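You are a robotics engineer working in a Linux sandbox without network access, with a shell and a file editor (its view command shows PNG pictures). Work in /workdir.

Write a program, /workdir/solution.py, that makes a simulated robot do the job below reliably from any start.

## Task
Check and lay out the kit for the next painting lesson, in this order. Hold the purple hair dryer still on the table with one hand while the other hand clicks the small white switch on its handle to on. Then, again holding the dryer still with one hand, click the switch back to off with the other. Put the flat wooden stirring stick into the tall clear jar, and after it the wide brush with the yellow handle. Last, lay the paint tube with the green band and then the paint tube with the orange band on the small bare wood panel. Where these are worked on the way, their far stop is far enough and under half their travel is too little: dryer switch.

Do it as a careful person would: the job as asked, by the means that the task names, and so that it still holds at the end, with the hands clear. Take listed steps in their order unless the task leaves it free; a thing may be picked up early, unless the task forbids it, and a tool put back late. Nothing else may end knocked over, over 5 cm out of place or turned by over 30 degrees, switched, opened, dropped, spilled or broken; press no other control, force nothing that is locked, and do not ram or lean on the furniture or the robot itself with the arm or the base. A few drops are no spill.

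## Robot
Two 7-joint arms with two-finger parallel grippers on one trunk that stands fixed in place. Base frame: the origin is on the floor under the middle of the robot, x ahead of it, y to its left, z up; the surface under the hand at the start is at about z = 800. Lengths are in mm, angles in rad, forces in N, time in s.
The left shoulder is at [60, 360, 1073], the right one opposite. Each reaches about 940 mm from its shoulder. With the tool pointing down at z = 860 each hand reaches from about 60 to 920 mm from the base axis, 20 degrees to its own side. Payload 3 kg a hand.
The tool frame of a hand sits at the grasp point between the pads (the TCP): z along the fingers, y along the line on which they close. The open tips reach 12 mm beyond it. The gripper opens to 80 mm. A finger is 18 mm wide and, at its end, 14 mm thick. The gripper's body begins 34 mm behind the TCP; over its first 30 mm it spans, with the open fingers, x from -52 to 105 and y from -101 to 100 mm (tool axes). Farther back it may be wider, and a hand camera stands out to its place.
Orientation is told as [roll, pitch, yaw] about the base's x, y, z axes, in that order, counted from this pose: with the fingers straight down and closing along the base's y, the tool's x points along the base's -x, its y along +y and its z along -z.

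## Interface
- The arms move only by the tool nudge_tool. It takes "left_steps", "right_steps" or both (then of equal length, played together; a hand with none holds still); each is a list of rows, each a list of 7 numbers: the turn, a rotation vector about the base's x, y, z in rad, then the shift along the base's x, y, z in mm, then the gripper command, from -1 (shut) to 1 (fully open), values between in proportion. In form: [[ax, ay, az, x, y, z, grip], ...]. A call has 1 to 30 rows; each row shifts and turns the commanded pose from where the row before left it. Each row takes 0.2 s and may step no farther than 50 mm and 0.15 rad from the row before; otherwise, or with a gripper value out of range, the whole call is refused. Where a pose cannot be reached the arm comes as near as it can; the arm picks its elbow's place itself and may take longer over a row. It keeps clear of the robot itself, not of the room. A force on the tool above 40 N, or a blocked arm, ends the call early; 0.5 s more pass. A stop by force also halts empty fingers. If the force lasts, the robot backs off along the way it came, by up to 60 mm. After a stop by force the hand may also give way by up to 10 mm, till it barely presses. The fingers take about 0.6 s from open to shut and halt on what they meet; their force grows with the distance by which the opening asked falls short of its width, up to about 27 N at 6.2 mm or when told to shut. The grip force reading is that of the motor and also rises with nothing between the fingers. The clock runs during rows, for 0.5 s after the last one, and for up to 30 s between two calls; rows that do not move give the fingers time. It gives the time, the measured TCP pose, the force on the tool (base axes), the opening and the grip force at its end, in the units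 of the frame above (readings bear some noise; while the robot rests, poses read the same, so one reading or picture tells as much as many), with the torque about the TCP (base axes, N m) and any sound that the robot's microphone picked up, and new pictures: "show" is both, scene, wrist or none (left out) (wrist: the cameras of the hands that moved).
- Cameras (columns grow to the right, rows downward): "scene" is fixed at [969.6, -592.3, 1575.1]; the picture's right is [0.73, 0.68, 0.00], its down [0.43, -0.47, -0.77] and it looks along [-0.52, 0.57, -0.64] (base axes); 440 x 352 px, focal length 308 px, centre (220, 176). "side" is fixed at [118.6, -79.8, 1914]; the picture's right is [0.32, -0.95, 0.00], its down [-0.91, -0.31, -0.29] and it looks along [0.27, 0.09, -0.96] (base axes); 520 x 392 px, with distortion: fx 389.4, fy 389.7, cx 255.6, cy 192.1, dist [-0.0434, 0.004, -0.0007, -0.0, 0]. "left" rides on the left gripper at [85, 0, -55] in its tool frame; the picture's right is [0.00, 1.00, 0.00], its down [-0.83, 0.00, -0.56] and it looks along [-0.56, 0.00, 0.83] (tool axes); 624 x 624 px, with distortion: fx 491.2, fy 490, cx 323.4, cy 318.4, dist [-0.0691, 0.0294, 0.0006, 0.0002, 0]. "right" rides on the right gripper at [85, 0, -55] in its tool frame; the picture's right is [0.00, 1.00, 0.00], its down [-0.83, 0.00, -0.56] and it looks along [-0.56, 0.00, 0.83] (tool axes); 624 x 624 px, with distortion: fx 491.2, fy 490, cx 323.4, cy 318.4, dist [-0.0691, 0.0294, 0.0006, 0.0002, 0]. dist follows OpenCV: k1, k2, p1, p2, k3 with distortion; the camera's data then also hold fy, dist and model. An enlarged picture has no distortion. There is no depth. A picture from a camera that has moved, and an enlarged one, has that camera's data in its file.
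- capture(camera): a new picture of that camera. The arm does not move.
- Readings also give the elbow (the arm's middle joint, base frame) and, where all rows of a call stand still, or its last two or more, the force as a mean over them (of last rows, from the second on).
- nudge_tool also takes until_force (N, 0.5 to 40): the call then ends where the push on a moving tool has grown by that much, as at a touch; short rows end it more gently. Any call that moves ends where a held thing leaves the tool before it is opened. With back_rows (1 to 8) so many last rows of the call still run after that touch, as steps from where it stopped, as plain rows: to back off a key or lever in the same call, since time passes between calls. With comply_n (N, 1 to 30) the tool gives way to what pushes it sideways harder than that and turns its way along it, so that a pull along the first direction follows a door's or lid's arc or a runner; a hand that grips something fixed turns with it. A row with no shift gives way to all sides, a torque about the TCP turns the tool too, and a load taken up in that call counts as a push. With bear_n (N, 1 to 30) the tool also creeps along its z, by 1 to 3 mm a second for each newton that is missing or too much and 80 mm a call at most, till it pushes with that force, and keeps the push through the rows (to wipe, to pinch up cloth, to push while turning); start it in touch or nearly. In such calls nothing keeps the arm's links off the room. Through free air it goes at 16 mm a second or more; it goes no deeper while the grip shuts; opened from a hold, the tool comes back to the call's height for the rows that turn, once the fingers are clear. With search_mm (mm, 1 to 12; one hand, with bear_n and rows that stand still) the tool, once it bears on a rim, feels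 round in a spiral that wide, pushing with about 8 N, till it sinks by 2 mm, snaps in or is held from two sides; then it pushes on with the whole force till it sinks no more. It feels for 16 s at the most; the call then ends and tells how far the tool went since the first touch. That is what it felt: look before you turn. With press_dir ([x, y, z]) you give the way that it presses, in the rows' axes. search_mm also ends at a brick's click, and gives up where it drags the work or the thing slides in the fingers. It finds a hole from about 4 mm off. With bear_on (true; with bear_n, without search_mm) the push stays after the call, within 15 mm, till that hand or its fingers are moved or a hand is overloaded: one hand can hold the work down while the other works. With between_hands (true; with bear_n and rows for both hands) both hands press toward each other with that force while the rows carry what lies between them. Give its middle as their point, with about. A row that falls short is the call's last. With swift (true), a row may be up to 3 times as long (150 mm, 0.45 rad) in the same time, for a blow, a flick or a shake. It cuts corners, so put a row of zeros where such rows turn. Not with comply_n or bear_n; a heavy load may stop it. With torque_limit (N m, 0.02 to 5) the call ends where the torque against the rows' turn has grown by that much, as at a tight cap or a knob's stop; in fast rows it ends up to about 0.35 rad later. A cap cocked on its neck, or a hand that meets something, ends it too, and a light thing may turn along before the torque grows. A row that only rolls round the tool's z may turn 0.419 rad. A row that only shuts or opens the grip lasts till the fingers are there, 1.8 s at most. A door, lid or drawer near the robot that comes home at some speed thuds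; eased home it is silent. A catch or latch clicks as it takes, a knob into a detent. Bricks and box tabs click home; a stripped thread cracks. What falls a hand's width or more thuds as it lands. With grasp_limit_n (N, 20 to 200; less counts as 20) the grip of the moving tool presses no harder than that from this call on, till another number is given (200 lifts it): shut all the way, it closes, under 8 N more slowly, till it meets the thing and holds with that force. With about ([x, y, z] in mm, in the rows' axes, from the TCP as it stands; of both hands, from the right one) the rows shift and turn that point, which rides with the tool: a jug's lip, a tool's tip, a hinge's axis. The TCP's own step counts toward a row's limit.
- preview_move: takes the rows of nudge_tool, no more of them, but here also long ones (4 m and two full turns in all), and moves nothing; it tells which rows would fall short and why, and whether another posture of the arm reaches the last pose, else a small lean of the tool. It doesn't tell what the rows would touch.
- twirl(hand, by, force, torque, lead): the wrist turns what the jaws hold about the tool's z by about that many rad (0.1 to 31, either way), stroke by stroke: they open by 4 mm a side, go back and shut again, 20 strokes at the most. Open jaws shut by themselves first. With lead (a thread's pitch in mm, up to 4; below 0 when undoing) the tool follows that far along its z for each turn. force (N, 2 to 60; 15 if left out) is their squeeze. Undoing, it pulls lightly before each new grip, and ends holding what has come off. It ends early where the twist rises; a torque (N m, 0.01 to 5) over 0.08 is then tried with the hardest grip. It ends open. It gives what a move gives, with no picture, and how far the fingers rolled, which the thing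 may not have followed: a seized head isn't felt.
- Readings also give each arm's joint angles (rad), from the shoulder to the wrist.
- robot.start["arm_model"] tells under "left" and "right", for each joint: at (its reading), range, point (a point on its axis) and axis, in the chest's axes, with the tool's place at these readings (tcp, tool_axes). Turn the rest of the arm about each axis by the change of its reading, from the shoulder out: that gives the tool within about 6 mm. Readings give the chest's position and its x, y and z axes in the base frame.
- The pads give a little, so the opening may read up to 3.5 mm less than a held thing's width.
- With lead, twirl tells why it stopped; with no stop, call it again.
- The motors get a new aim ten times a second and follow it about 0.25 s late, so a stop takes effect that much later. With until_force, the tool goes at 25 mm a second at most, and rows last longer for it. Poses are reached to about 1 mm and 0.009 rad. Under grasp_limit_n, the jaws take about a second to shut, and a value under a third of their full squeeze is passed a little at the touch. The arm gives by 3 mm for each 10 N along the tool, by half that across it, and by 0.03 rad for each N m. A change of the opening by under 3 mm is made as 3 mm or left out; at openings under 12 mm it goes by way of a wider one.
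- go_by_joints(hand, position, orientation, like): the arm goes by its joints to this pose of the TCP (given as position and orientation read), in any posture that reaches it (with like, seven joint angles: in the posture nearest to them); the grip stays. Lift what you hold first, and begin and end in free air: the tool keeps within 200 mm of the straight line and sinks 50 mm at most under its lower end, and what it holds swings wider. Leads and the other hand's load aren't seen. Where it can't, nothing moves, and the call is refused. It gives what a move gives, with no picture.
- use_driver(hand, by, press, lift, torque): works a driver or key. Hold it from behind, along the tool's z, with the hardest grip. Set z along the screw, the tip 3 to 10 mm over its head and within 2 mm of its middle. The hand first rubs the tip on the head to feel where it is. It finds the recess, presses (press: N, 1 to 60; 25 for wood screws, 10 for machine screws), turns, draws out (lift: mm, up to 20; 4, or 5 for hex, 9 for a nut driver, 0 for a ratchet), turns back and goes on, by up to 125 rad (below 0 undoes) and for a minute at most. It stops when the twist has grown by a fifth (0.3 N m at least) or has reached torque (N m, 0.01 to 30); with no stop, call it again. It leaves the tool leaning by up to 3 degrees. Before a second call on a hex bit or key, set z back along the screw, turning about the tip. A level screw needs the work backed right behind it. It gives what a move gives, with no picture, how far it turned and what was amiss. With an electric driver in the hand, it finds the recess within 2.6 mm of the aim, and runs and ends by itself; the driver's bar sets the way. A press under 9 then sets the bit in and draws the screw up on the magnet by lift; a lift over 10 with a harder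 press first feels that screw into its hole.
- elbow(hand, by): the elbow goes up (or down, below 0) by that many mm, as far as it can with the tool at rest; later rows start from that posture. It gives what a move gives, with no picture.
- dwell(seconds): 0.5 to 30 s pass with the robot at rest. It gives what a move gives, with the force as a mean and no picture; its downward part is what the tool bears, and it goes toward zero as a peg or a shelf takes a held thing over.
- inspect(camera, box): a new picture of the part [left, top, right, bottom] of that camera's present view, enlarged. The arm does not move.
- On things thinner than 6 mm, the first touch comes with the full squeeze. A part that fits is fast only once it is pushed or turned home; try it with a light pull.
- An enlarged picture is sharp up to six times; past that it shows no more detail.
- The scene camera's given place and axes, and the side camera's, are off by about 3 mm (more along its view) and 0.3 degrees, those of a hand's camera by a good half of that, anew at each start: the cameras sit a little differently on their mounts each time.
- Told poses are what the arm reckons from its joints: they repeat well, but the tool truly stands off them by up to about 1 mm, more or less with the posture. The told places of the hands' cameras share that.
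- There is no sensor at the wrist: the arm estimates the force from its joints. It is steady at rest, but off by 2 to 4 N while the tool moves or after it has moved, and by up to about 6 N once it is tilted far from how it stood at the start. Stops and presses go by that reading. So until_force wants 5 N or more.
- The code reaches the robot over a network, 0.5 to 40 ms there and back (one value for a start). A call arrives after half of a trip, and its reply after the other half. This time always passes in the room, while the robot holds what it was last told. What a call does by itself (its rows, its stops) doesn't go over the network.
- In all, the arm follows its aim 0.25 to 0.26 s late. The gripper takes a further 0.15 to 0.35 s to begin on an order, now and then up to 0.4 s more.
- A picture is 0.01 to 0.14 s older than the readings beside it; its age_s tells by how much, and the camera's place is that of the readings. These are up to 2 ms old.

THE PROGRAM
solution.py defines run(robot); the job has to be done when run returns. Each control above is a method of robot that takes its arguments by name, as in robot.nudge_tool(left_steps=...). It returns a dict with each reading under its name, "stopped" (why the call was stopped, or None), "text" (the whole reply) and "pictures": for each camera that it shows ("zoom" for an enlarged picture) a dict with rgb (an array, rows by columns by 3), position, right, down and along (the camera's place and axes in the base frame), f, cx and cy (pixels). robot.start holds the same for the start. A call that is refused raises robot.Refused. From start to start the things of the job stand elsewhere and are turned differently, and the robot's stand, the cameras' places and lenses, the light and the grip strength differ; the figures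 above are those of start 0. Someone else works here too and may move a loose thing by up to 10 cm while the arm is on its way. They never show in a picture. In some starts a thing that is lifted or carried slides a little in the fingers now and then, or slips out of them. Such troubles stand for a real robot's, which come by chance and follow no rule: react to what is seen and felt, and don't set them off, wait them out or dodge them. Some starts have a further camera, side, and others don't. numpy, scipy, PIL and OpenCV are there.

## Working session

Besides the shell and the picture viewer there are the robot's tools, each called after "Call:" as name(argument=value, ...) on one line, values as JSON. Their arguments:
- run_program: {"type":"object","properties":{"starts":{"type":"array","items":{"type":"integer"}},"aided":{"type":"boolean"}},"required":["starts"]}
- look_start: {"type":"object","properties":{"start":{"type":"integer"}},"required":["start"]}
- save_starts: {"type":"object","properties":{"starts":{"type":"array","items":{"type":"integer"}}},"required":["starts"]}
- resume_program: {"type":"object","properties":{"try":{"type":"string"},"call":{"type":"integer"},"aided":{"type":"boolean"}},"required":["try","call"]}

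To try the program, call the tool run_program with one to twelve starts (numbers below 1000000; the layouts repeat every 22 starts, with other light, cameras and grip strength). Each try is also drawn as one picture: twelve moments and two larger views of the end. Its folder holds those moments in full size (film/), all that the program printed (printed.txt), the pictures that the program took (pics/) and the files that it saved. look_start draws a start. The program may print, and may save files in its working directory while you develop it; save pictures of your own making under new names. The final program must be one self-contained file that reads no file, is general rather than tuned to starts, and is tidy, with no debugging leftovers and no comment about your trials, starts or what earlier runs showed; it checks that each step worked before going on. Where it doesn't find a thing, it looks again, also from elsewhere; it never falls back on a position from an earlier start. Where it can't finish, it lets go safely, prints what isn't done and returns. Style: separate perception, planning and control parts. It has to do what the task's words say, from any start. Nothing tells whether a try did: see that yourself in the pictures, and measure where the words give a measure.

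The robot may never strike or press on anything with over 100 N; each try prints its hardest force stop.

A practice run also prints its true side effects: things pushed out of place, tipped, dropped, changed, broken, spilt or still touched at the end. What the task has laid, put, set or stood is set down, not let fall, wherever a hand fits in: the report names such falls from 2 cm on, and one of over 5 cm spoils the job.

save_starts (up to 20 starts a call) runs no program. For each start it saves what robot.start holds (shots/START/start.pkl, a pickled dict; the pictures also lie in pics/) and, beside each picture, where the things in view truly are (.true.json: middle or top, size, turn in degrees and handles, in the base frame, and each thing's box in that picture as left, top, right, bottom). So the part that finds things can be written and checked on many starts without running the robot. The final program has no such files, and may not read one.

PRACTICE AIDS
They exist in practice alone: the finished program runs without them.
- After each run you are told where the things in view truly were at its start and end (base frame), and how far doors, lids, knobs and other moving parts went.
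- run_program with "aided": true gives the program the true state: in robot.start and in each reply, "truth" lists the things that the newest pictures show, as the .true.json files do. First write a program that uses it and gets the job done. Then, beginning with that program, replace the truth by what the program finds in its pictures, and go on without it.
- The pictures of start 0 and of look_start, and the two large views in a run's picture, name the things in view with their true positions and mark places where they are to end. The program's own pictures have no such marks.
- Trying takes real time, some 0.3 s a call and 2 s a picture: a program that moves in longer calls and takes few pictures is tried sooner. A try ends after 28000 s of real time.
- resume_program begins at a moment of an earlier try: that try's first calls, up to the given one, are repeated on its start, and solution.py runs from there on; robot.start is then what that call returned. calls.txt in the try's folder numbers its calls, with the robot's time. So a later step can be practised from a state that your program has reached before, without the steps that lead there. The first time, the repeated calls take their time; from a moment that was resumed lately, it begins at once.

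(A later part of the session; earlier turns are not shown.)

```bash
cd /workdir; cat src/b3_eyes.py src/c_plan.py
```

```text
# ======================================================================================
# Perception: keeping track of the things through the hands' cameras
# ======================================================================================

THINGS = (DRYER, JAR, GREEN, ORANGE, PANEL, BRUSH, STICK)
LEAST_QUALITY = {DRYER: 0.6, JAR: 0.55, GREEN: 0.5, ORANGE: 0.5, PANEL: 0.65, BRUSH: 0.6, STICK: 0.65}


class Eyes:
    """Takes pictures and brings the world up to date with them."""

    def __init__(self, driver, world):
        self.driver, self.world = driver, world
        self.errors = {hand: np.zeros(3) for hand in HANDS}
        self.whites = {hand: np.full(3, 150.0) for hand in HANDS}
        self.sharpness = {}

    def carried(self):
        """The convex pieces of what the hands carry."""
        return [part.points for hand, (name, grip) in self.world.held.items()
                for part in placed(PARTS[name], self.driver.pose(hand) @ grip.inverse())]

    def develop(self, hand, picture):
        """The view in a picture that a hand's camera took just now, less the robot's own parts."""
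        axes = np.column_stack([picture["right"], picture["down"], picture["along"]])
        tool = Pose(self.driver.pose(hand).at, axes @ MOUNT.axes.T)
        view = View(picture, (tool @ MOUNT).shifted(axes @ self.errors[hand]))
        view = view.without([tool.apply(block) for block in finger_blocks(self.driver.width(hand))],
                            self.driver.bulk(other(hand), loaded=False))
        white = view.without(self.carried()).table_colour()
        if white is not None:
            self.whites[hand] = white
        view.balance(self.whites[hand])
        return view

    def take(self, hand):
        return self.develop(hand, self.driver.call("capture", camera=hand)["pictures"][hand])

    def calibrate(self, hand, picture, views):
        """Finds the camera's true place on the open hand, and corrects the views taken so far."""
        self.errors[hand] = mount_error(picture, views, self.driver.width(hand))
        for view in views:
            view.at = view.at + view.axes @ self.errors[hand]

    def unobstructed(self, view, name):
        """The view, less what other things may hide of this one."""
        blocks = self.carried()
        for rival, pose in self.world.places.items():
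            if rival == JAR and name != JAR:
                blocks.append(pose.apply(np.vstack([ring(JAR_FOOT, 0, 16), ring(JAR_RADIUS, JAR_HEIGHT, 16)])))
            elif rival != JAR and SIGHT_HEIGHT[rival] > SIGHT_HEIGHT.get(name, np.inf):
                blocks += [part.points for part in placed(PARTS[rival], pose) if rival != PANEL]
        return view.without(blocks, margin=5)

    def sight(self, view, name, guess):
        if name == JAR:
            return jar_at(view, guess)
        if name not in (DRYER, PANEL):
            on_panel = self.world.panel_margin(guess.at[None])[0] > 0
            guess = Pose(np.r_[guess.at[:2], TABLE + on_panel * PANEL_SIZE[2]], guess.axes)
        return lying_at(view, name, guess)

    def seek(self, views, name):
        """Looks for a thing anywhere in the views, and takes the most convincing place."""
        sightings = []
        for view in (self.unobstructed(view, name) for view in views):
            for guess in jar_guesses(view) if name == JAR else lying_guesses(view, name):
                found = self.sight(view, name, guess)
                if found.weight > LEAST_QUALITY[name]:
                    sightings.append((found, view))
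            if any(found.weight > 0.93 for found, _ in sightings):
                break
        if sightings:
            self.record(name, *max(sightings, key=lambda pair: pair[0].weight))
        return bool(sightings)

    def record(self, name, sighting, view):
        self.world.places[name], self.world.lately[name] = sighting.pose, sighting.pose.at
        self.sharpness[name] = sighting.share / np.linalg.norm(view.at - sighting.pose.at)
        if name in LENGTH and sighting.share > 0.7:
            self.world.crossed[name] = cord_across(view, name, sighting.pose)

    def follow(self, view, name, wanted):
        """Checks a thing's place against the view, and tells whether the view shows the thing.

        A thing that has plainly left its place is sought in the view, and is forgotten if it isn't there.
        """
        known = self.world.places.get(name)
        if known is None:
            return wanted and self.seek([view], name)
        shown = self.unobstructed(view, name)
        if name == JAR:
            share = jar_scores(shown, known.at[None], 1.2)[1][0]
        else:
            share = agreement(shown, placed(PARTS[name], known))[1]
        distance = np.linalg.norm(view.at - known.at)
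        plain = share > 0.7 and distance < 600 and (name == JAR or view.at[2] - TABLE > 0.7 * distance)
        if not (share > 0.08 if wanted else plain):
            return False
        found = self.sight(shown, name, known)
        fits = found.quality > LEAST_QUALITY[name] and found.share > 0.7 * share
        moved = differs(found.pose, known, 12, 0.15)
        if share < 0.3:
            return fits and not moved
        if not fits:
            del self.world.places[name]
            return self.seek([view], name)
        if wanted or moved or found.share / distance > 0.8 * self.sharpness.get(name, 0):
            self.record(name, found, shown)
        return True

    def chart(self, view):
        """Notes where the table is bare, and where it is black, as under the cord."""
        view, world = view.without(self.carried(), margin=5), self.world
        shown = (view.shows(world.grid) > 0.99) & (np.linalg.norm(world.grid - view.at, axis=2) < 750)
        smooth = step(0.85 - np.abs(view.edges(1.2)), 0, 0.03)
        world.bare[shown] = view.sample(view.paint("bare") * smooth, world.grid[shown])
        world.dark[shown] = view.sample(view.paint("dark"), world.grid[shown])

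    def update(self, view, *wanted):
        """Brings the world up to date with a view, and tells whether it shows all the wanted things."""
        self.chart(view)
        return all([self.follow(view, name, name in wanted) or name not in wanted for name in THINGS])


# ======================================================================================
# Planning: the arms' model
# ======================================================================================

# The hand in its tool frame: boxes (middle, half sizes), and balls for the other arm to keep off.
HAND_BOXES = np.array([[0, 0, -52, 20, 102, 18], [0, 0, -89, 26, 102, 19], [-40, 0, -63, 12, 18, 19],
                       [91, 0, -65, 17, 14, 16], [52, 0, -83, 26, 6, 14]], float)
HAND_BALLS = np.vstack([chain([0, -84, -52, 24], [0, 84, -52, 24], 9), chain([0, -78, -84, 30], [0, 78, -84, 30], 7),
                        [[-38, 0, -63, 27], [91, 0, -65, 22], [55, 0, -83, 16]]])
WRIST_BALLS = np.array([[0, 0, -125, 47], [0, 0, -165, 48], [0, 0, -205, 48], [0, 0, -245, 48],
                        [-45, -45, -128, 28], [-45, 45, -128, 28]], float)
JOINT_MARGIN = 0.22
TRUNK_BALLS = np.vstack([chain([-105, 0, 760, 45], [-105, 0, 1700, 45], 16)]
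                        + [chain([60, y, 800, 100], [60, y, 990, 75], 3) for y in (-360, 360)])
# The arms stay within this span of y, clear of what stands or hangs beside the work place.
WORK_SPAN = (-540.0, 680.0)


def finger_boxes(opening):
    half = opening / 2
    return np.array([box for side in (-1, 1) for box in (
        [0, side * (half + 7.5), 2, 9, 7.5, 9.5], [0, side * (half + 15), -14, 10, 10, 7],
        [0, side * (half + 20), -27, 11, 8, 7])], float)


def tip_drop(axes, opening):
    """How far the lowest point of the fingers lies under the TCP."""
    corner = 3.0
    up = axes[2]
    return (9 - corner) * abs(up[0]) + (TIP - corner) * abs(up[2]) + corner + (opening / 2 + 14) * abs(up[1])


def box_gaps(boxes, at, axes, balls):
    """For each of many tool poses, the least distance from the boxes to any ball."""
    if not len(balls):
        return np.full(len(at), np.inf)
    local = ((balls[None, :, :3] - at[:, None]) @ axes).astype(np.float32)
    least = np.full(len(at), np.inf)
    for box in boxes.astype(np.float32):
        outside = np.maximum(np.abs(local - box[:3]) - box[3:], 0)
        gaps = np.sqrt(np.einsum("nmk,nmk->nm", outside, outside)) - balls[:, 3]
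        least = np.minimum(least, gaps.min(1))
    return least


def box_extent(boxes, at, axes, index):
    """For each of many tool poses, the least and the greatest coordinate that the boxes reach."""
    row = axes[:, index]
    middle, half = at[:, index, None] + row @ boxes[:, :3].T, np.abs(row) @ boxes[:, 3:].T
    return (middle - half).min(1), (middle + half).max(1)


def ball_gaps(centres, radii, balls):
    """For each of many sets of balls, the least distance to any of the given balls."""
    if not len(balls) or not len(radii):
        return np.full(len(centres), np.inf)
    squares = (centres ** 2).sum(2)[..., None] + (balls[:, :3] ** 2).sum(1) - 2 * centres @ balls[:, :3].T
    return (np.sqrt(np.maximum(squares, 0)) - balls[:, 3] - radii[:, None]).min((1, 2))


class Arm:
    """Kinematics and bulk of one arm. Joint angles come as rows, many postures at once."""

    def __init__(self, model, chest):
        self.zero = np.array(model["at"])
        self.low, self.high = np.array(model["range"]).T
        self.points = chest.apply(model["point"])
        self.axes = np.array([chest.axes @ unit(axis) for axis in model["axis"]])
        self.tool = chest @ Pose(np.array(model["tcp"]), Rotation.from_matrix(np.array(model["tool_axes"]).T).as_matrix())
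        self.inward = -np.sign(self.points[0, 1])
        self.skews = [np.cross(np.eye(3), axis) for axis in self.axes]

    def forward(self, joints):
        """The TCP, the tool's axes, and each joint's point and axis."""
        joints = np.atleast_2d(joints)
        rotation, shift = np.tile(np.eye(3), (len(joints), 1, 1)), np.zeros((len(joints), 3))
        points, axes = [], []
        for point, axis, skew, angle in zip(self.points, self.axes, self.skews, (joints - self.zero).T):
            points.append(rotation @ point + shift)
            axes.append(rotation @ axis)
            angle = angle[:, None, None]
            rotation = rotation @ (np.eye(3) + np.sin(angle) * skew + (1 - np.cos(angle)) * (skew @ skew))
            shift = points[-1] - rotation @ point
        return rotation @ self.tool.at + shift, rotation @ self.tool.axes, np.stack(points, 1), np.stack(axes, 1)

    def pose(self, joints):
        at, axes, _, _ = self.forward(joints)
        return Pose(at[0], axes[0])

    def solve(self, joints, at, axes, rounds, spread=0.0):
        """Moves the postures onto the tool poses by least joint steps; spread eases them off the limits."""
        for done in range(rounds + 1):
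            now_at, now_axes, points, lines = self.forward(joints)
            error = np.hstack([(at - now_at) / 400,
                               Rotation.from_matrix(axes @ now_axes.transpose(0, 2, 1)).as_rotvec()])
            size = np.linalg.norm(error, axis=1, keepdims=True)
            if done == rounds:
                return joints, size[:, 0] < 0.003
            error *= np.minimum(1, 0.5 / (size + 1e-9))
            jacobian = np.concatenate([np.cross(lines, now_at[:, None] - points) / 400, lines], 2)
            ease = np.maximum(0, self.low + 0.55 - joints) - np.maximum(0, joints - self.high + 0.55)
            ease *= spread * (done < rounds - 4)
            error -= np.einsum("njk,nj->nk", jacobian, ease)
            gram = jacobian.transpose(0, 2, 1) @ jacobian + (2e-4 + 0.02 * np.minimum(size, 0.5))[..., None] * np.eye(6)
            joints = joints + ease + (jacobian @ np.linalg.solve(gram, error[..., None]))[..., 0]
            joints = np.clip(joints, self.low + 0.02, self.high - 0.02)

    def reach(self, at, axes, swivel):
        """Elbow-up postures for the tool poses, with the elbow swung aside by about swivel."""
        offset = at - 200 * axes[:, :, 2] - self.points[0]
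        joints = np.tile([0.0, 0.2, 0.0, 2.0, 0.0, 1.0, 0.0], (len(at), 1))
        joints[:, 0] = np.arctan2(offset[:, 1], np.maximum(offset[:, 0], 60)) * np.sign(self.axes[0, 2]) - swivel
        joints[:, 2] = swivel
        _, now_axes, _, lines = self.forward(joints)
        twist = np.arctan2(np.einsum("nk,nk->n", np.cross(now_axes[:, :, 1], axes[:, :, 1]), lines[:, 6]),
                           np.einsum("nk,nk->n", now_axes[:, :, 1], axes[:, :, 1]))
        middle = (self.low[6] + self.high[6]) / 2
        joints[:, 6] = np.clip((twist - middle + np.pi) % (2 * np.pi) - np.pi + middle, self.low[6], self.high[6])
        return self.solve(joints, at, axes, 22, spread=0.6)

    def strain(self, joints):
        """How awkward each posture is: near a limit, stretched out, or twisted."""
        margin = np.minimum(joints - self.low, self.high - joints)
        cost = 12 * (np.maximum(0, 0.5 - margin) ** 2).sum(1) + 8 * np.maximum(0, 1.0 - joints[:, 3]) ** 2
        cost += 0.25 * joints[:, 2] ** 2 + 0.1 * joints[:, 4] ** 2 + 0.5 * np.maximum(0, np.abs(joints[:, 0]) - 1.3) ** 2
        return np.where((margin.min(1) < JOINT_MARGIN) | (joints[:, 3] < 0.65), np.inf, cost)

    def links(self, joints):
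        """The tool poses, and balls round the links from the shoulder to the wrist."""
        at, axes, points, lines = self.forward(joints)
        shoulder, bend, elbow, wrist = points[:, 0], points[:, 2], points[:, 3], points[:, 4]
        back = lines[:, 4] * np.sign(np.einsum("nk,nk->n", lines[:, 4], elbow - wrist))[:, None]
        aside = self.inward * lines[:, 5]
        balls = [(shoulder + side * lines[:, 1], 62) for side in (-70, 70)]
        balls += [(shoulder + (bend - shoulder) * part, 62) for part in (0.4, 0.6, 0.8)]
        balls += [(elbow + side * lines[:, 3], 58) for side in (-55, 55)]
        balls += [(wrist + along * back + side * aside, radius) for along, side, radius in (
            (320, 0, 62), (270, 0, 60), (220, 5, 58), (170, 55, 42), (120, 82, 36), (70, 92, 36),
            (0, 80, 54), (0, 35, 54), (0, -5, 54))]
        balls += [((wrist + at - 207 * axes[:, :, 2]) / 2, 50)]
        balls += [(at + axes @ ball[:3], ball[3]) for ball in WRIST_BALLS]
        return at, axes, np.stack([centre for centre, _ in balls], 1), np.array([radius for _, radius in balls], float)

    def bulk(self, joints, opening=80.0):
        """Balls round the whole arm in one posture, as an obstacle for the other arm."""
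        at, axes, centres, radii = self.links(joints)
        fingers = np.column_stack([finger_boxes(opening)[:, :3], np.full(6, 13.0)])
        return np.vstack([np.column_stack([centres[0], radii]),
                          Pose(at[0], axes[0]).carry(np.vstack([HAND_BALLS, fingers]))])

    def room(self, joints, scene):
        """How much farther than needed each posture keeps from all that it must not touch."""
        at, axes, centres, radii = self.links(joints)
        fingers = finger_boxes(scene.opening)
        hand = np.vstack([HAND_BOXES, fingers])
        body = np.vstack([TRUNK_BALLS, [[*self.points[0], 125]]])
        heights = np.where(centres[..., 0] + radii > 150, centres[..., 2] - radii - TABLE, np.inf)
        sides = np.minimum(centres[:, 2:, 1] - radii[2:] - WORK_SPAN[0], WORK_SPAN[1] - centres[:, 2:, 1] - radii[2:])
        right_end, left_end = box_extent(hand, at, axes, 1)
        gaps = [heights.min(1) - 22, sides.min(1), right_end - WORK_SPAN[0], WORK_SPAN[1] - left_end,
                ball_gaps(centres, radii, np.vstack([scene.things, scene.tall])) - 22,
                ball_gaps(centres, radii, scene.partner) - 25,
                ball_gaps(centres[:, 13:], radii[13:], body) - 20,
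                ball_gaps(centres[:, 2:13], radii[2:13], TRUNK_BALLS[:16]) - 20,
                box_gaps(hand, at, axes, body) - 25,
                box_gaps(hand, at, axes, scene.partner) - 14,
                box_gaps(hand, at, axes, scene.tall) - 12,
                3 * (box_extent(HAND_BOXES, at, axes, 2)[0] - TABLE - 5),
                3 * (box_gaps(HAND_BOXES, at, axes, np.vstack([scene.things, scene.target])) - 3),
                5 * (box_gaps(fingers, at, axes, scene.things) - 1.5)]
        forearm = centres[:, 7:16]
        for ball in HAND_BALLS[[0, 8, 9, 15, 17]]:
            apart = np.linalg.norm(forearm - (at + axes @ ball[:3])[:, None], axis=2) - radii[7:16] - ball[3]
            gaps.append(2 * (apart.min(1) - 8))
        if len(scene.load):
            load = at[:, None] + scene.load[:, :3] @ axes.transpose(0, 2, 1)
            gaps.append(ball_gaps(load, scene.load[:, 3], np.vstack([scene.things, scene.tall, scene.partner, body])) - 15)
            gaps.append(load[..., 2].min(1) - TABLE - 30)
        return np.min(gaps, 0)


@dataclass(frozen=True)
class Scene:
    """What one arm has to keep clear of, as balls, and what its hand is like meanwhile."""
    things: np.ndarray
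    tall: np.ndarray
    partner: np.ndarray
    target: np.ndarray = None
    load: np.ndarray = None
    opening: float = 80.0

    def __post_init__(self):
        for name in ("target", "load"):
            if getattr(self, name) is None:
                object.__setattr__(self, name, NO_BALLS)
```

```bash
cd /workdir; cat src/d_task.py
```

```text
# ======================================================================================
# Planning: where the hands go
# ======================================================================================

SWIVELS = (0.0, -0.7, 0.7)
GOAL = {STICK: JAR, BRUSH: JAR, GREEN: PANEL, ORANGE: PANEL}
DRYER_OPENING, KNOB_OPENING = 72.0, 26.0
HOVER = 130.0


@dataclass
class Station:
    """A piece of work: the tool's poses from the working one outward, and the arm's posture at each."""
    hand: str
    poses: list
    joints: np.ndarray
    cost: float
    option: int
    grip: Pose = None
    draw: np.ndarray = None


def stack(poses):
    return np.array([pose.at for pose in poses]), np.array([pose.axes for pose in poses])


def raised(pose, *heights):
    return [pose] + [pose.shifted(UP * height) for height in heights]


def cheapest(stations):
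    return sorted(stations, key=lambda station: station.cost)


def one_each(stations):
    """Of sorted stations, the best for each option."""
    best = {}
    for station in stations:
        best.setdefault(station.option, station)
    return list(best.values())


def one_each_hand_first(stations):
    """The stations, with each hand's best few ahead of all the others."""
    ranks = {hand: itertools.count() for hand in HANDS}
    return [station for _, station in sorted(((next(ranks[station.hand]) // 3, station) for station in stations),
                                             key=lambda pair: pair[0])]


def camera_pose(target, distance, yaw, lean):
    """The tool pose from which the hand's camera looks at the target, leaning toward yaw."""
    axes = turn(UP, yaw) @ tool_axes(lean - CAMERA_PITCH, -1)
    along = np.sin(lean) * heading(yaw) - np.cos(lean) * UP
    return Pose(np.asarray(target) - distance * along - axes @ MOUNT.at, axes)


def width_at(name, along):
    """How wide a thing is where it is gripped."""
    if name == BRUSH:
        return 27.0 if along > 50 else 7.5
    return 15.0 if name == STICK else 32.0


def opening_for(name, along):
    return width_at(name, along) + 20


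def letting_go(name, grip):
    return max(24.0, width_at(name, grip.at[0]) + 11)


def grips(name, reseat=False):
    """Ways to take a thing from the table: tool poses in the thing's frame, each with a cost.

    The stick and the brush are taken at one end to go into the jar, or anywhere just to be turned round.
    """
    def grip(along, pitch, side, roll=0.0, lift=0.0):
        axes = tool_axes(pitch, side, roll)
        return Pose(np.array([along, 0, tip_drop(axes, opening_for(name, along)) + lift]), axes)

    if name in TUBES:
        return [(grip(along, pitch, side, roll, 7 - 22 * abs(roll)), abs(along - 20) / 25 + 2 * pitch ** 2 + 40 * roll ** 2)
                for along in (20, 32, 8) for pitch in (0, -0.25, 0.25, -0.5, 0.5, -0.7, 0.7) for side in (1, -1)
                for roll in (0, -0.1, 0.1, -0.2, 0.2)]
    if reseat:
        places = (0, -30, 30, -62, 62) if name == STICK else (22, 0, -25, -50, 68, -82)
        return [(grip(along, pitch, side), abs(along - places[0]) / 60 + pitch ** 2) for along in places
                for pitch in (0, -0.35, 0.35, -0.65, 0.65) for side in (1, -1)]
    if name == STICK:
        return [(grip(end * (75 - inset), -end * pitch, -end), 0.0) for end in (-1, 1) for inset in (10, 22)
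                for pitch in (0.8, 0.7, 0.58, 0.42)]
    return [(grip(along, -np.sign(along) * pitch, -np.sign(along) * side), cost)
            for along, cost in ((-70, 0.0), (-80, 0.35), (-58, 0.4), (69, 1.5))
            for pitch, side in ((0.7, 1), (0.5, 1), (0.3, 1), (0.1, 1), (0.25, -1))]


class Planner:
    """Chooses postures and paths, given where the things are."""

    def __init__(self, arms, world):
        self.arms, self.world = arms, world
        self.rests = {hand: arm.reach((arm.points[0] + [240, -10 * arm.inward, 380])[None], TOOL_DOWN[None], 0.0)[0][0]
                      for hand, arm in arms.items()}

    def scene(self, hand, partner=None, target=None, without=(), **state):
        """The obstacles for one arm. The other arm is taken to rest, unless its bulk is given as partner."""
        if partner is None:
            partner = self.arms[other(hand)].bulk(self.rests[other(hand)])
        balls = {name: self.world.balls(name) for name in self.world.places if name not in without}
        touched, tall = balls.pop(target, NO_BALLS), balls.pop(JAR, NO_BALLS)
        if JAR not in self.world.places and JAR in self.world.lately:
            tall = np.column_stack([self.world.lately[JAR] + ring(70, JAR_HEIGHT - 50, 8), np.full(8, 75.0)])
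        return Scene(np.vstack([NO_BALLS, *balls.values()]), tall, partner, touched, **state)

    def stations(self, hand, paths, scene, costs=0.0):
        """Of the paths (lists of tool poses), those that the arm can follow, the best first."""
        if not paths:
            return []
        arm, count = self.arms[hand], len(paths)
        index = np.tile(np.arange(count), len(SWIVELS))
        cost = np.broadcast_to(np.asarray(costs, float), count)[index]
        trail = []
        for stage in range(len(paths[0])):
            at, axes = stack([path[stage] for path in paths])
            if trail:
                joints, found = arm.solve(trail[-1], at[index], axes[index], 5)
            else:
                joints, found = arm.reach(at[index], axes[index], np.repeat(SWIVELS, count))
            cost = cost + np.where(found, arm.strain(joints), np.inf) / len(paths[0])
            keep = np.isfinite(cost)
            room = arm.room(joints[keep], scene) if keep.any() else np.zeros(0)
            cost[keep] += np.where(room > 0, 0.002 * np.maximum(0, 20 - room) ** 2, np.inf)
            keep = np.isfinite(cost)
            if not keep.any():
                return []
            index, cost, trail = index[keep], cost[keep], [each[keep] for each in trail + [joints]]
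        trail = np.stack(trail, 1)
        return [Station(hand, paths[index[k]], trail[k], float(cost[k]), int(index[k])) for k in np.argsort(cost)]

    # ---- getting about ----

    def route(self, hand, start, goal, scene, spare=20.0):
        """Postures that lead from start to goal with room to spare, straight in the joints between them."""
        arm = self.arms[hand]
        ends = np.array([start, goal])
        slack = np.minimum(arm.room(ends, scene), 12.0) - 2
        at, axes, _, _ = arm.forward(ends)
        floor = min(at[:, 2].min() - 15, TABLE + 130)

        def fine(postures):
            from_ends = np.abs(postures[:, None] - ends).max(2)
            needed = np.minimum((slack + 3 * spare * from_ends).min(1), spare)
            return (arm.forward(postures)[0][:, 2] > floor) & (arm.room(postures, scene) > needed)

        def free(a, b):
            return fine(np.linspace(a, b, int(np.abs(b - a).max() / 0.04) + 2)).all()

        def length(*postures):
            return np.linalg.norm(np.diff(postures, axis=0) * [1, 1, 1, 1, 0.6, 0.6, 0.3], axis=1).sum()

        if free(start, goal):
            return [goal]
        rng = np.random.default_rng(0)
        lifted = np.vstack([arm.solve(ends, at + UP * height, axes, 8)[0] for height in (80, 160, 260)])
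        spread = np.linspace(0.1, 1.0, 300)[:, None]
        drawn = start + rng.random((300, 1)) * (goal - start) + spread * (rng.normal(size=(300, 7)) - np.eye(7)[1] / 2)
        vias = np.vstack([lifted, np.clip(drawn, arm.low + 0.25, arm.high - 0.25)])
        vias = sorted(vias[np.isfinite(arm.strain(vias)) & fine(vias)], key=lambda via: length(start, via, goal))
        firsts, lasts = [], []
        for via in vias[:70]:
            reached, leads_on = free(start, via), free(via, goal)
            if reached and leads_on:
                return [via, goal]
            for pair in [(via, last) for last in lasts[:3] if reached] + [(first, via) for first in firsts[:3] if leads_on]:
                if free(*pair):
                    return [*pair, goal]
            firsts += [via] * int(reached)
            lasts += [via] * int(leads_on)
        return self.route(hand, start, goal, scene, spare - 15) if spare > 15 else None

    def legs(self, hand, start, goal):
        """Splits a straight move in the joints until the tool's path stays near the chord of each piece."""
        at = self.arms[hand].forward(np.linspace(start, goal, 15))[0]
        stray = np.linalg.norm(at - np.linspace(at[0], at[-1], 15), axis=1).max()
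        if stray < 130 and at[:, 2].min() > min(at[0, 2], at[-1, 2]) - 25:
            return [goal]
        middle = (start + goal) / 2
        return self.legs(hand, start, middle) + self.legs(hand, middle, goal)

    def views(self, hand, now, target, scene, distances, leans):
        """Stations from which the hand's camera sees the target, with the other arm out of the line of sight."""
        choices = list(itertools.product(distances, leans, np.linspace(-np.pi, np.pi, 16, endpoint=False)))
        poses = [camera_pose(target, far, yaw, lean) for far, lean, yaw in choices]
        lines = np.array([np.linspace((pose @ MOUNT).at, target, 10)[:-1] for pose in poses])
        hidden = np.clip(1 - ball_gaps(lines, np.zeros(9), scene.partner) / 50, 0, 2)
        costs = 3 * hidden + [3 * (lean - leans[0]) ** 2 + (far - distances[0]) / 200 for far, lean, _ in choices]
        return cheapest(replace(station, cost=station.cost + 0.25 * np.linalg.norm(station.joints[0] - now))
                        for station in self.stations(hand, [[pose] for pose in poses], scene, costs))

    def sweep(self, hand, *postures):
        """Balls round an arm in all of these postures."""
        return np.vstack([self.arms[hand].bulk(joints) for joints in postures])

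    # ---- the dryer ----

    def holds(self, hand):
        """Stations that grip the dryer's barrel near the nozzle, or else the end of its handle."""
        paths, costs = [], []
        sites = [([0, along, DRYER_AXIS], -np.pi / 2, abs(along - 104) / 25) for along in (104, 94, 116)]
        sites.append(([HANDLE_END - 18, 0, DRYER_AXIS], np.pi, 1.5))
        for (at, yaw, cost), pitch, side, roll in itertools.product(
                sites, (0.15, 0.3, 0.45, 0.6, 0.75), (1, -1), (0, -0.2, 0.2, -0.4, 0.4, -0.55, 0.55)):
            pose = self.world.places[DRYER] @ Pose.flat(at, yaw) @ Pose(np.zeros(3), tool_axes(pitch, side, roll))
            if pose.at[2] - tip_drop(pose.axes, DRYER_OPENING) > TABLE + 4:
                back = pose.shifted(-45 * pose.axes[:, 2])
                paths.append([pose, back, back.shifted(UP * 90)])
                costs.append(cost + pitch ** 2 + 3 * roll ** 2)
        return self.stations(hand, paths, self.scene(hand, target=DRYER, opening=DRYER_OPENING), costs)

    def clicks(self, hand, partner):
        """Stations that pinch the switch's knob by its sides; their grip is in a frame on the knob's top."""
        knob = self.world.places[DRYER] @ Pose.flat([KNOB_OFF, 0, KNOB_TOP], 0)
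        pinches, costs = [], []
        for pitch, side, roll in itertools.product((0, -0.15, 0.15, -0.3, 0.3, -0.45), (1, -1), (0, 0.1, 0.2, -0.1, -0.2)):
            axes = tool_axes(pitch, side, roll)
            height = tip_drop(tool_axes(pitch, side), 0) - 4.8 + 3 * abs(roll)
            pinches.append(Pose(np.r_[-(TIP - 3) * axes[:2, 2], height], axes))
            costs.append(8 * pitch ** 2 + 40 * roll ** 2)
        paths = [[(knob @ pinch).shifted(-(KNOB_TRAVEL + 3) * knob.axes[:, 0]), *raised(knob @ pinch, 45, 100)]
                 for pinch in pinches]
        scene = self.scene(hand, partner, DRYER, opening=KNOB_OPENING)
        return [replace(station, grip=pinches[station.option]) for station in self.stations(hand, paths, scene, costs)]

    def holds_to_click(self, holders=HANDS):
        """Stations that hold the dryer and leave the other hand room to work its switch, the best first."""
        plans = []
        for holder in holders:
            holds = self.holds(holder)
            if not holds:
                continue
            postures, extras = np.array([hold.joints[0] for hold in holds]), np.full(len(holds), np.inf)
            for click in self.clicks(other(holder), NO_BALLS):
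                open_ones = np.nonzero(extras > click.cost)[0]
                if not len(open_ones) or click.cost > extras.min() + 3:
                    break
                bulk = np.vstack([self.arms[click.hand].bulk(joints, KNOB_OPENING) for joints in click.joints])
                room = self.arms[holder].room(postures[open_ones], Scene(NO_BALLS, NO_BALLS, bulk, opening=55.0))
                costs = np.where(room > 0, click.cost + 0.004 * np.maximum(0, 25 - room) ** 2, np.inf)
                extras[open_ones] = np.minimum(extras[open_ones], costs)
            plans += [replace(hold, cost=hold.cost + extra) for hold, extra in zip(holds, extras) if np.isfinite(extra)]
        return cheapest(plans)

    # ---- picking up and putting down ----

    def cord_in_jaws(self, name, grip):
        """A cost for the black cord lying where the fingers would shut."""
        half, pose = opening_for(name, grip.at[0]) / 2, self.world.places[name] @ grip
        swept = [[x, side * y, TIP - 3] for x in np.linspace(-9, 9, 5) for side in (-1, 1)
                 for y in np.linspace(half - 9, half + 14, 8)]
        return min(25 * self.world.on_map(self.world.dark, pose.apply(swept)).mean(), 0.5 if name in TUBES else 4.0)

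    def drawn_out(self, pick, name):
        """The pick, with the pull that draws the thing out from under the cord before it is lifted."""
        crossed = self.world.crossed[name]
        way = np.sign(pick.grip.at[0] - crossed)
        draw = way * (LENGTH[name] / 2 + way * crossed + 15) * self.world.places[name].axes[:, 0] + 20 * UP
        path = [pick.poses[0].shifted(part * draw) for part in (0, 0.5, 1)]
        scene = self.scene(pick.hand, without=(name,), opening=letting_go(name, pick.grip))
        load = self.world.balls(name)
        gap = ball_gaps((load[:, :3] + draw)[None], load[:, 3], np.vstack([scene.things, scene.tall]))[0]
        if not self.stations(pick.hand, [path + [path[-1].shifted(UP * HOVER)]], scene):
            return replace(pick, cost=pick.cost + 8)
        return replace(pick, draw=draw, cost=pick.cost + 4 * (gap < 0) + (way < 0))

    def picks(self, hand, name, reseat=False):
        """Stations that take the thing from the table, the best one for each grip."""
        place, options, crossed = self.world.places[name], grips(name, reseat), self.world.crossed.get(name)
        scene, picks = self.scene(hand, target=name), []
        if crossed is not None:
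            cord = chain([crossed, -40, 2 * AXIS_HEIGHT[name], 4], [crossed, 40, 2 * AXIS_HEIGHT[name], 4], 14)
            scene = replace(scene, things=np.vstack([scene.things, place.carry(cord)]))
        openings = [opening_for(name, grip.at[0]) for grip, _ in options]
        for opening in set(openings):
            costs = [cost + self.cord_in_jaws(name, grip) if needed == opening else np.inf
                     for (grip, cost), needed in zip(options, openings)]
            stations = self.stations(hand, [raised(place @ grip, 30, HOVER) for grip, _ in options],
                                     replace(scene, opening=opening), costs)
            picks += [replace(pick, grip=options[pick.option][0]) for pick in one_each(stations)]
        return cheapest(picks if crossed is None else (self.drawn_out(pick, name) for pick in cheapest(picks)[:12]))

    def into_jar(self, hand, name, grip):
        """Stations that stand the held thing in the jar, leaning away from the hand, as deep as the hand allows."""
        jar, foot = self.world.places[JAR].at, Pose.flat([LENGTH[name] / 2, 0, AXIS_HEIGHT[name]], 0)
        if grip.at[0] > 0:
            foot = Pose.flat([0, 0, 0], np.pi) @ foot
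        held = foot.inverse() @ grip
        boxes = np.vstack([HAND_BOXES, finger_boxes(letting_go(name, grip))])
        heights = np.arange(JAR_FLOOR, 60, 1.5)
        inside = self.world.inside_jar()
        paths, costs = [], []
        for lean, forward, aside in itertools.product((0.25, 0.12), (-20, -8, 4), (0, -14, 14) if len(inside) else (0,)):
            axes = turn([0, 1, 0], lean) @ np.array([[0, 0, -1.0], [0, -1, 0], [-1, 0, 0]])
            pose = Pose(np.array([forward, aside, 0.0]), axes) @ held
            gaps = box_gaps(boxes, pose.at + heights[:, None] * UP, np.tile(pose.axes, (len(heights), 1, 1)), JAR_RIM)
            clear = np.minimum.accumulate(gaps[::-1])[::-1] > 5
            if not clear.any():
                continue
            height = heights[clear.argmax()]
            fall = height - JAR_FLOOR
            shaft = np.array([forward, aside, height]) - np.linspace(0, JAR_HEIGHT - height, 12)[:, None] * axes[:, 0]
            wall = JAR_INSIDE - np.hypot(shaft[:, 0], shaft[:, 1])
            if fall > 36 or wall.min() < 14:
                continue
            mouth = pose.shifted([-forward, -aside, JAR_HEIGHT + 25])
            for yaw in np.linspace(-np.pi, np.pi, 16, endpoint=False):
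                frame = Pose.flat(jar, yaw)
                deep, high = frame @ pose.shifted(UP * height), frame @ mouth
                crowding = ball_gaps(frame.apply(shaft[:8])[None], np.full(8, 8.0), inside)[0]
                paths.append([deep, deep.shifted((high.at - deep.at) / 2), high])
                costs.append((fall / 12) ** 2 + 0.02 * max(0, 22 - wall.min()) ** 2 + 0.01 * max(0, 10 - crowding) ** 2)
        scene = self.scene(hand, without=(name, JAR), opening=letting_go(name, grip))
        stations = self.stations(hand, paths, scene, costs)
        if not stations:
            return []
        _, _, centres, radii = self.arms[hand].links(np.array([station.joints[0] for station in stations]))
        return [station for station, gap in zip(stations, ball_gaps(centres, radii, self.world.balls(JAR))) if gap > 15]

    def lays(self, hand, name, grip, places):
        """Stations that lay the held thing at one of the places, each given with a cost."""
        paths = [raised(place @ grip, 30, 100) for place, _ in places]
        scene = self.scene(hand, without=(name, PANEL), opening=letting_go(name, grip))
        return self.stations(hand, paths, scene, [cost for _, cost in places])

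    def slots(self, name):
        """Places for a tube that lie within the panel and leave room for the other tube."""
        panel, top = self.world.places[PANEL], PANEL_SIZE[2]
        fellow = ORANGE if name == GREEN else GREEN
        if not self.world.lies_on_panel(fellow):
            return ([(panel @ Pose.flat([0, y, top], yaw), 0.0) for y in (-31, 31) for yaw in (0, np.pi)]
                    + [(panel @ Pose.flat([x, 0, top], yaw), 1.5) for x in (-38, 38) for yaw in (-np.pi / 2, np.pi / 2)])
        taken, options = panel.inverse().carry(self.world.balls(fellow)), []
        for x, y, yaw in itertools.product(np.arange(-45, 46, 7.5), np.arange(-37.5, 38, 7.5), np.radians(np.arange(0, 360, 15))):
            slot = Pose.flat([x, y, top], yaw)
            balls = slot.carry(TUBE_BALLS)
            edge = (np.array(PANEL_SIZE[:2]) / 2 - np.abs(balls[:, :2]) - balls[:, 3:]).min()
            if edge > -12:
                gap = ball_gaps(balls[None, :, :3], balls[:, 3], taken)[0]
                if gap > 3:
                    options.append((panel @ slot, 0.012 * max(0, 12 - edge) ** 2 + 0.006 * max(0, 24 - gap) ** 2))
        return sorted(options, key=lambda option: option[1])[:60]

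    def spots(self, name, near):
        """Places on the bare table with room for the thing, each with a cost that favours those near a point."""
        half = LENGTH[name] / 2 + 12
        patch = np.array([[x, y, 0] for x in np.arange(-half, half + 1, 5) for y in np.arange(-30, 31, 6)])
        scene, options = self.scene(HANDS[0], without=(name,)), []
        for x, y, yaw in itertools.product(np.arange(300, 700, 40), np.arange(-400, 441, 40), np.radians(np.arange(0, 360, 30))):
            spot = Pose.flat([x, y, TABLE], yaw)
            if self.world.on_map(self.world.bare, spot.apply(patch)).mean() > 0.96:
                balls = spot.carry(BALLS[name])
                gaps = [ball_gaps(balls[None, :, :3], balls[:, 3], rivals)[0] for rivals in (scene.things, scene.tall)]
                if gaps[0] > 25 and gaps[1] > 50:
                    options.append((spot, np.linalg.norm((spot.at - near)[:2]) / 250))
        return sorted(options, key=lambda option: option[1])[:300]

    def puts(self, hand, name, grip):
        """Stations that put the held thing where the job wants it."""
        return self.into_jar(hand, name, grip) if GOAL[name] == JAR else self.lays(hand, name, grip, self.slots(name))

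    def transfers(self, name, hands=HANDS):
        """Stations that take the thing so that it can be put in its place afterwards, the best first."""
        plans = []
        for hand in hands:
            best = np.inf
            for pick in self.picks(hand, name)[:14]:
                if pick.cost > best - 0.3:
                    break
                puts = self.puts(hand, name, pick.grip)
                if puts:
                    plans.append(replace(pick, cost=pick.cost + puts[0].cost))
                    best = min(best, plans[-1].cost)
        return cheapest(plans)

    def handy_spots(self, name):
        """Places on the table from which the thing could go straight to its goal, each with a cost."""
        spots, handy = self.spots(name, self.world.places[name].at), []
        for hand in HANDS:
            ways = []
            for grip, cost in sorted(grips(name), key=lambda option: option[1])[:4]:
                puts = self.puts(hand, name, grip)
                if puts:
                    ways.append((cost + puts[0].cost, grip))
            for cost, grip in sorted(ways, key=lambda way: way[0])[:2]:
                paths = [raised(spot @ grip, HOVER) for spot, _ in spots]
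                scene = self.scene(hand, without=(name,), opening=opening_for(name, grip.at[0]) + 20)
                handy += [(spots[station.option][0], cost + station.cost)
                          for station in one_each(self.stations(hand, paths, scene, [far for _, far in spots]))]
        return sorted(handy, key=lambda option: option[1])[:80]

    def reseats(self, name, spots):
        """Stations that take the thing so that it can be laid at one of the spots, the best first."""
        plans = []
        for hand in HANDS:
            for pick in self.picks(hand, name, reseat=True)[:5]:
                lays = self.lays(hand, name, pick.grip, spots)
                if lays:
                    plans.append(replace(pick, cost=pick.cost + lays[0].cost))
        return cheapest(plans)
```

```bash
cd /workdir; cat src/e_ctrl.py
```

```text
# ======================================================================================
# Control
# ======================================================================================

class Driver:
    """Gives the robot its orders and keeps its latest readings."""

    def __init__(self, robot, arms, world):
        self.robot, self.arms, self.world, self.state = robot, arms, world, robot.start
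        self.openings = {hand: 80.0 for hand in HANDS}

    def call(self, control, **arguments):
        try:
            reply = getattr(self.robot, control)(**arguments)
        except self.robot.Refused as refusal:
            raise Refusal(f"{control} was refused: {refusal}") from refusal
        if "left_position" in reply:
            self.state = reply
        return reply

    def pose(self, hand):
        axes = Rotation.from_euler("xyz", self.state[f"{hand}_orientation"]).as_matrix() @ TOOL_DOWN
        return Pose(np.array(self.state[f"{hand}_position"]), axes)

    def joints(self, hand):
        return np.array(self.state[f"{hand}_joint angles"])

    def width(self, hand):
        return self.state[f"{hand}_gripper_width"]

    def force(self, hand):
        return np.array(self.state[f"{hand}_ft_force"])

    def bulk(self, hand, loaded=True):
        """Balls round an arm as it stands, and round what it carries."""
        load = self.pose(hand).carry(self.world.load(hand)) if loaded else NO_BALLS
        return np.vstack([self.arms[hand].bulk(self.joints(hand), self.width(hand)), load])

    def steps(self, hand, rows):
        grip = float(np.clip(self.openings[hand] / 40 - 1, -1, 1))
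        return [[*map(float, row), grip] for row in rows]

    def rows_to(self, hand, goal, stride, count=1):
        """At least count even rows of turn and shift that lead the tool straight to a pose."""
        now = self.pose(hand)
        move = np.r_[Rotation.from_matrix(goal.axes @ now.axes.T).as_rotvec(), goal.at - now.at]
        count = int(np.ceil(max(count, np.linalg.norm(move[3:]) / stride, np.linalg.norm(move[:3]) / 0.12)))
        return [move / count] * count

    def play(self, hand, rows, **options):
        """Plays rows with the grip as it is. Tells why they were cut short, if they were."""
        steps = self.steps(hand, rows)
        for first in range(0, len(steps), 30):
            stopped = self.call("nudge_tool", **{f"{hand}_steps": steps[first:first + 30]}, **options)["stopped"]
            if stopped:
                return stopped
        return None

    def check(self, hand, stopped=None):
        """Raises Trouble if the hand has lost its load, or if its move was cut short."""
        if hand in self.world.held:
            name, grip = self.world.held[hand]
            if self.width(hand) < 0.5 * width_at(name, grip.at[0]) or (stopped and self.is_empty(hand)):
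                del self.world.held[hand]
                self.world.lately[name] = (self.pose(hand) @ grip.inverse()).at
                raise Trouble(f"the {name} slipped out of the {hand} hand")
        if stopped:
            raise Trouble(stopped)

    def is_empty(self, hand):
        """Gives the shut fingers time to close on nothing, and tells whether they did."""
        self.call("dwell", seconds=1.0)
        return self.width(hand) < 3

    def slide(self, hand, goal, stride=30.0, **options):
        """Moves the tool in a straight line through free air."""
        self.check(hand, self.play(hand, self.rows_to(hand, goal, stride), **options))

    def shift(self, hand, by, stride=30.0, **options):
        self.slide(hand, self.pose(hand).shifted(by), stride, **options)

    def feel(self, hand, goal, stride, force):
        """Moves the tool toward a pose until it touches something, and tells how far from the pose it ended."""
        self.play(hand, self.rows_to(hand, goal, stride), until_force=force)
        self.check(hand)
        return float(np.linalg.norm(goal.at - self.pose(hand).at))

    def jaws(self, hand, opening, **options):
        if opening != self.openings[hand]:
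            self.openings[hand] = opening
            self.play(hand, [np.zeros(6)], **options)
        return self.width(hand)

    def slide_both(self, goals, **options):
        count = max(len(self.rows_to(hand, goal, 40.0)) for hand, goal in goals.items())
        steps = {f"{hand}_steps": self.steps(hand, self.rows_to(hand, goal, 40.0, count)) for hand, goal in goals.items()}
        return self.call("nudge_tool", **steps, **options)

    def swing(self, hand, joints):
        """Moves the arm by its joints into a posture; if that is refused, leads the tool along the same way."""
        arm = self.arms[hand]
        pose = arm.pose(joints)
        orientation = Rotation.from_matrix(pose.axes @ TOOL_DOWN).as_euler("xyz")
        try:
            self.check(hand, self.call("go_by_joints", hand=hand, position=pose.at.tolist(),
                                       orientation=orientation.tolist(), like=joints.tolist())["stopped"])
        except Refusal:
            start = self.joints(hand)
            for between in np.linspace(start, joints, int(np.abs(joints - start).max() / 0.25) + 2)[1:]:
                self.slide(hand, arm.pose(between))


class Mover:
    """Takes the arms about along planned routes, and works the fingers."""

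    def __init__(self, driver, planner):
        self.driver, self.planner, self.world = driver, planner, driver.world

    def surroundings(self, hand, partner=NO_BALLS):
        """The obstacles for an arm as things stand now."""
        return self.planner.scene(hand, np.vstack([self.driver.bulk(other(hand)), partner]), load=self.world.load(hand),
                                  opening=self.driver.width(hand))

    def travel(self, hand, goal):
        """Takes the arm to a posture, and tells whether there was a way."""
        start = self.driver.joints(hand)
        if np.abs(goal - start).max() < 0.03:
            return True
        route = self.planner.route(hand, start, goal, self.surroundings(hand))
        if route is None:
            return False
        for before, after in zip([start, *route], route):
            for joints in self.planner.legs(hand, before, after):
                self.driver.swing(hand, joints)
        return True

    def is_at(self, hand, pose, shift=45.0, angle=0.3):
        now = self.driver.pose(hand)
        return np.linalg.norm(now.at - pose.at) < shift and now.angle_to(pose) < angle

    def park(self, hand):
        goal = self.planner.rests[hand]
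        return np.abs(self.driver.joints(hand) - goal).max() < 0.15 or self.travel(hand, goal)

    def rest(self, hand):
        """Takes an arm out of the way; if it has no way, the other arm makes room, unless it holds something down."""
        if self.park(hand):
            return
        if self.driver.openings[other(hand)] > 0 or other(hand) in self.world.held:
            self.park(other(hand))
        if not self.park(hand):
            if self.driver.pose(hand).at[2] < TABLE + 400:
                self.driver.shift(hand, 60 * UP)
            raise Trouble(f"the {hand} arm has no way back")

    def go_to(self, stations, opening=None, alone=True):
        """Takes a hand to the outer end of the first station that it can get to; alone, once the other arm rests."""
        for station in one_each_hand_first(stations)[:10]:
            if alone:
                self.rest(other(station.hand))
            if opening:
                self.driver.jaws(station.hand, opening(station))
            if self.travel(station.hand, station.joints[-1]):
                return station
        raise OutOfReach("no arm can get there")

    def nearby(self, stations):
        """The best of the stations whose outer end is close to where its hand is now, if there is one."""
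        def gap(station):
            return np.abs(station.joints[-1] - self.driver.joints(station.hand)).max()

        close = [station for station in stations if self.is_at(station.hand, station.poses[-1]) and gap(station) < 0.9]
        return min(close, key=lambda station: station.cost + gap(station), default=None)

    def grasp(self, pick, name, place):
        """Lowers the open hand over the thing, shuts it, and lifts the thing."""
        driver, hand, goal = self.driver, pick.hand, place @ pick.grip
        driver.slide(hand, goal.shifted(25 * UP))
        if name in TUBES:
            short = driver.feel(hand, goal, 3.0, 8)
        else:
            short = driver.feel(hand, goal.shifted(5 * UP), 4.0, 8)
            for _ in range(2):
                if short < 3 and driver.pose(hand).at[2] > goal.at[2] + 2.2:
                    driver.feel(hand, goal.shifted(-3 * UP), 1.0, 5)
        if short > 4:
            raise Trouble(f"the fingers met something over the {name}")
        width = driver.jaws(hand, 0.0, grasp_limit_n=20 if name in TUBES else 200)
        expected = width_at(name, pick.grip.at[0])
        if abs(width - expected) > 3 + 0.12 * expected:
            driver.jaws(hand, opening_for(name, pick.grip.at[0]))
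            raise Trouble(f"the fingers did not shut on the {name} as they should")
        self.world.held[hand] = name, Pose(np.r_[pick.grip.at[:2], driver.pose(hand).at[2] - place.at[2]], pick.grip.axes)
        del self.world.places[name]
        self.world.crossed.pop(name, None)
        driver.shift(hand, 30 * UP if pick.draw is None else pick.draw, 10.0 if pick.draw is None else 5.0)
        driver.shift(hand, (HOVER - 30) * UP)

    def release(self, hand):
        name, grip = self.world.held.pop(hand)
        self.driver.jaws(hand, letting_go(name, grip))
        place = self.driver.pose(hand) @ grip.inverse()
        self.world.lately[name] = place.at
        return place

    def lay(self, station):
        """Lowers the held thing until it lies, lets go and rises."""
        driver, hand, goal = self.driver, station.hand, station.poses[0]
        name = self.world.held[hand][0]
        driver.slide(hand, station.poses[-1])
        driver.slide(hand, station.poses[1])
        deep = goal.shifted(-3 * UP)
        if driver.feel(hand, deep, 1.5, 5) > 7 and driver.feel(hand, deep, 1.0, 5) > 22:
            driver.slide(hand, station.poses[-1])
            raise Trouble(f"something is in the way under the {name}")
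        if name not in TUBES:
            driver.shift(hand, 1.5 * UP)
        place = self.release(hand)
        self.world.places[name] = Pose.flat(np.r_[place.at[:2], TABLE], place.yaw)
        driver.shift(hand, 100 * UP)

    def stand_in_jar(self, station):
        """Lowers the held thing into the jar, lets go and backs away."""
        driver, hand = self.driver, station.hand
        name = self.world.held[hand][0]
        deep, _, high = station.poses
        driver.slide(hand, high)
        above = deep.shifted(unit(high.at - deep.at) * 12)
        if driver.feel(hand, above, 5.0, 7) > 5 and driver.feel(hand, above, 2.0, 6) > 12:
            driver.slide(hand, high, 15.0)
            raise Trouble(f"the {name} met something on its way into the jar")
        driver.feel(hand, deep.shifted(-UP * (2.0 if name == BRUSH else 0.0)), 1.5, 5)
        self.release(hand)
        driver.shift(hand, 50 * UP - 40 * driver.pose(hand).axes[:, 2], 15.0)
        driver.shift(hand, 60 * UP)

    def flick(self, hand, pinch, way):
        """Pinches the switch's knob, slides it to its stop and lets go. Tells how wide the fingers stood on it."""
        driver = self.driver
        driver.slide(hand, pinch.shifted(12 * UP), 10.0)
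        driver.feel(hand, pinch, 2.0, 7)
        width = driver.jaws(hand, 0.0, grasp_limit_n=20)
        if abs(width - KNOB_WIDTH) < 2:
            driver.feel(hand, driver.pose(hand).shifted(way), 1.2, 14)
        driver.jaws(hand, KNOB_OPENING)
        driver.shift(hand, 75 * UP)
        return width

    def withdraw(self, hand):
        """Opens an empty hand a little and takes the hand straight up, clear of whatever it was at."""
        driver = self.driver
        if hand not in self.world.held and driver.openings[hand] == 0:
            driver.jaws(hand, float(np.clip(driver.width(hand) + 14, 24, 80)))
        pose = driver.pose(hand)
        lowest = pose.carry(np.vstack([[0, 0, 0, TIP], self.world.load(hand)]))[:, 2].min()
        over_jar = JAR in self.world.lately and np.linalg.norm((pose.at - self.world.lately[JAR])[:2]) < 110
        rise = TABLE + (JAR_HEIGHT + 60 if over_jar else HOVER) - lowest
        if rise > 10:
            driver.shift(hand, rise * UP, 15.0)
```

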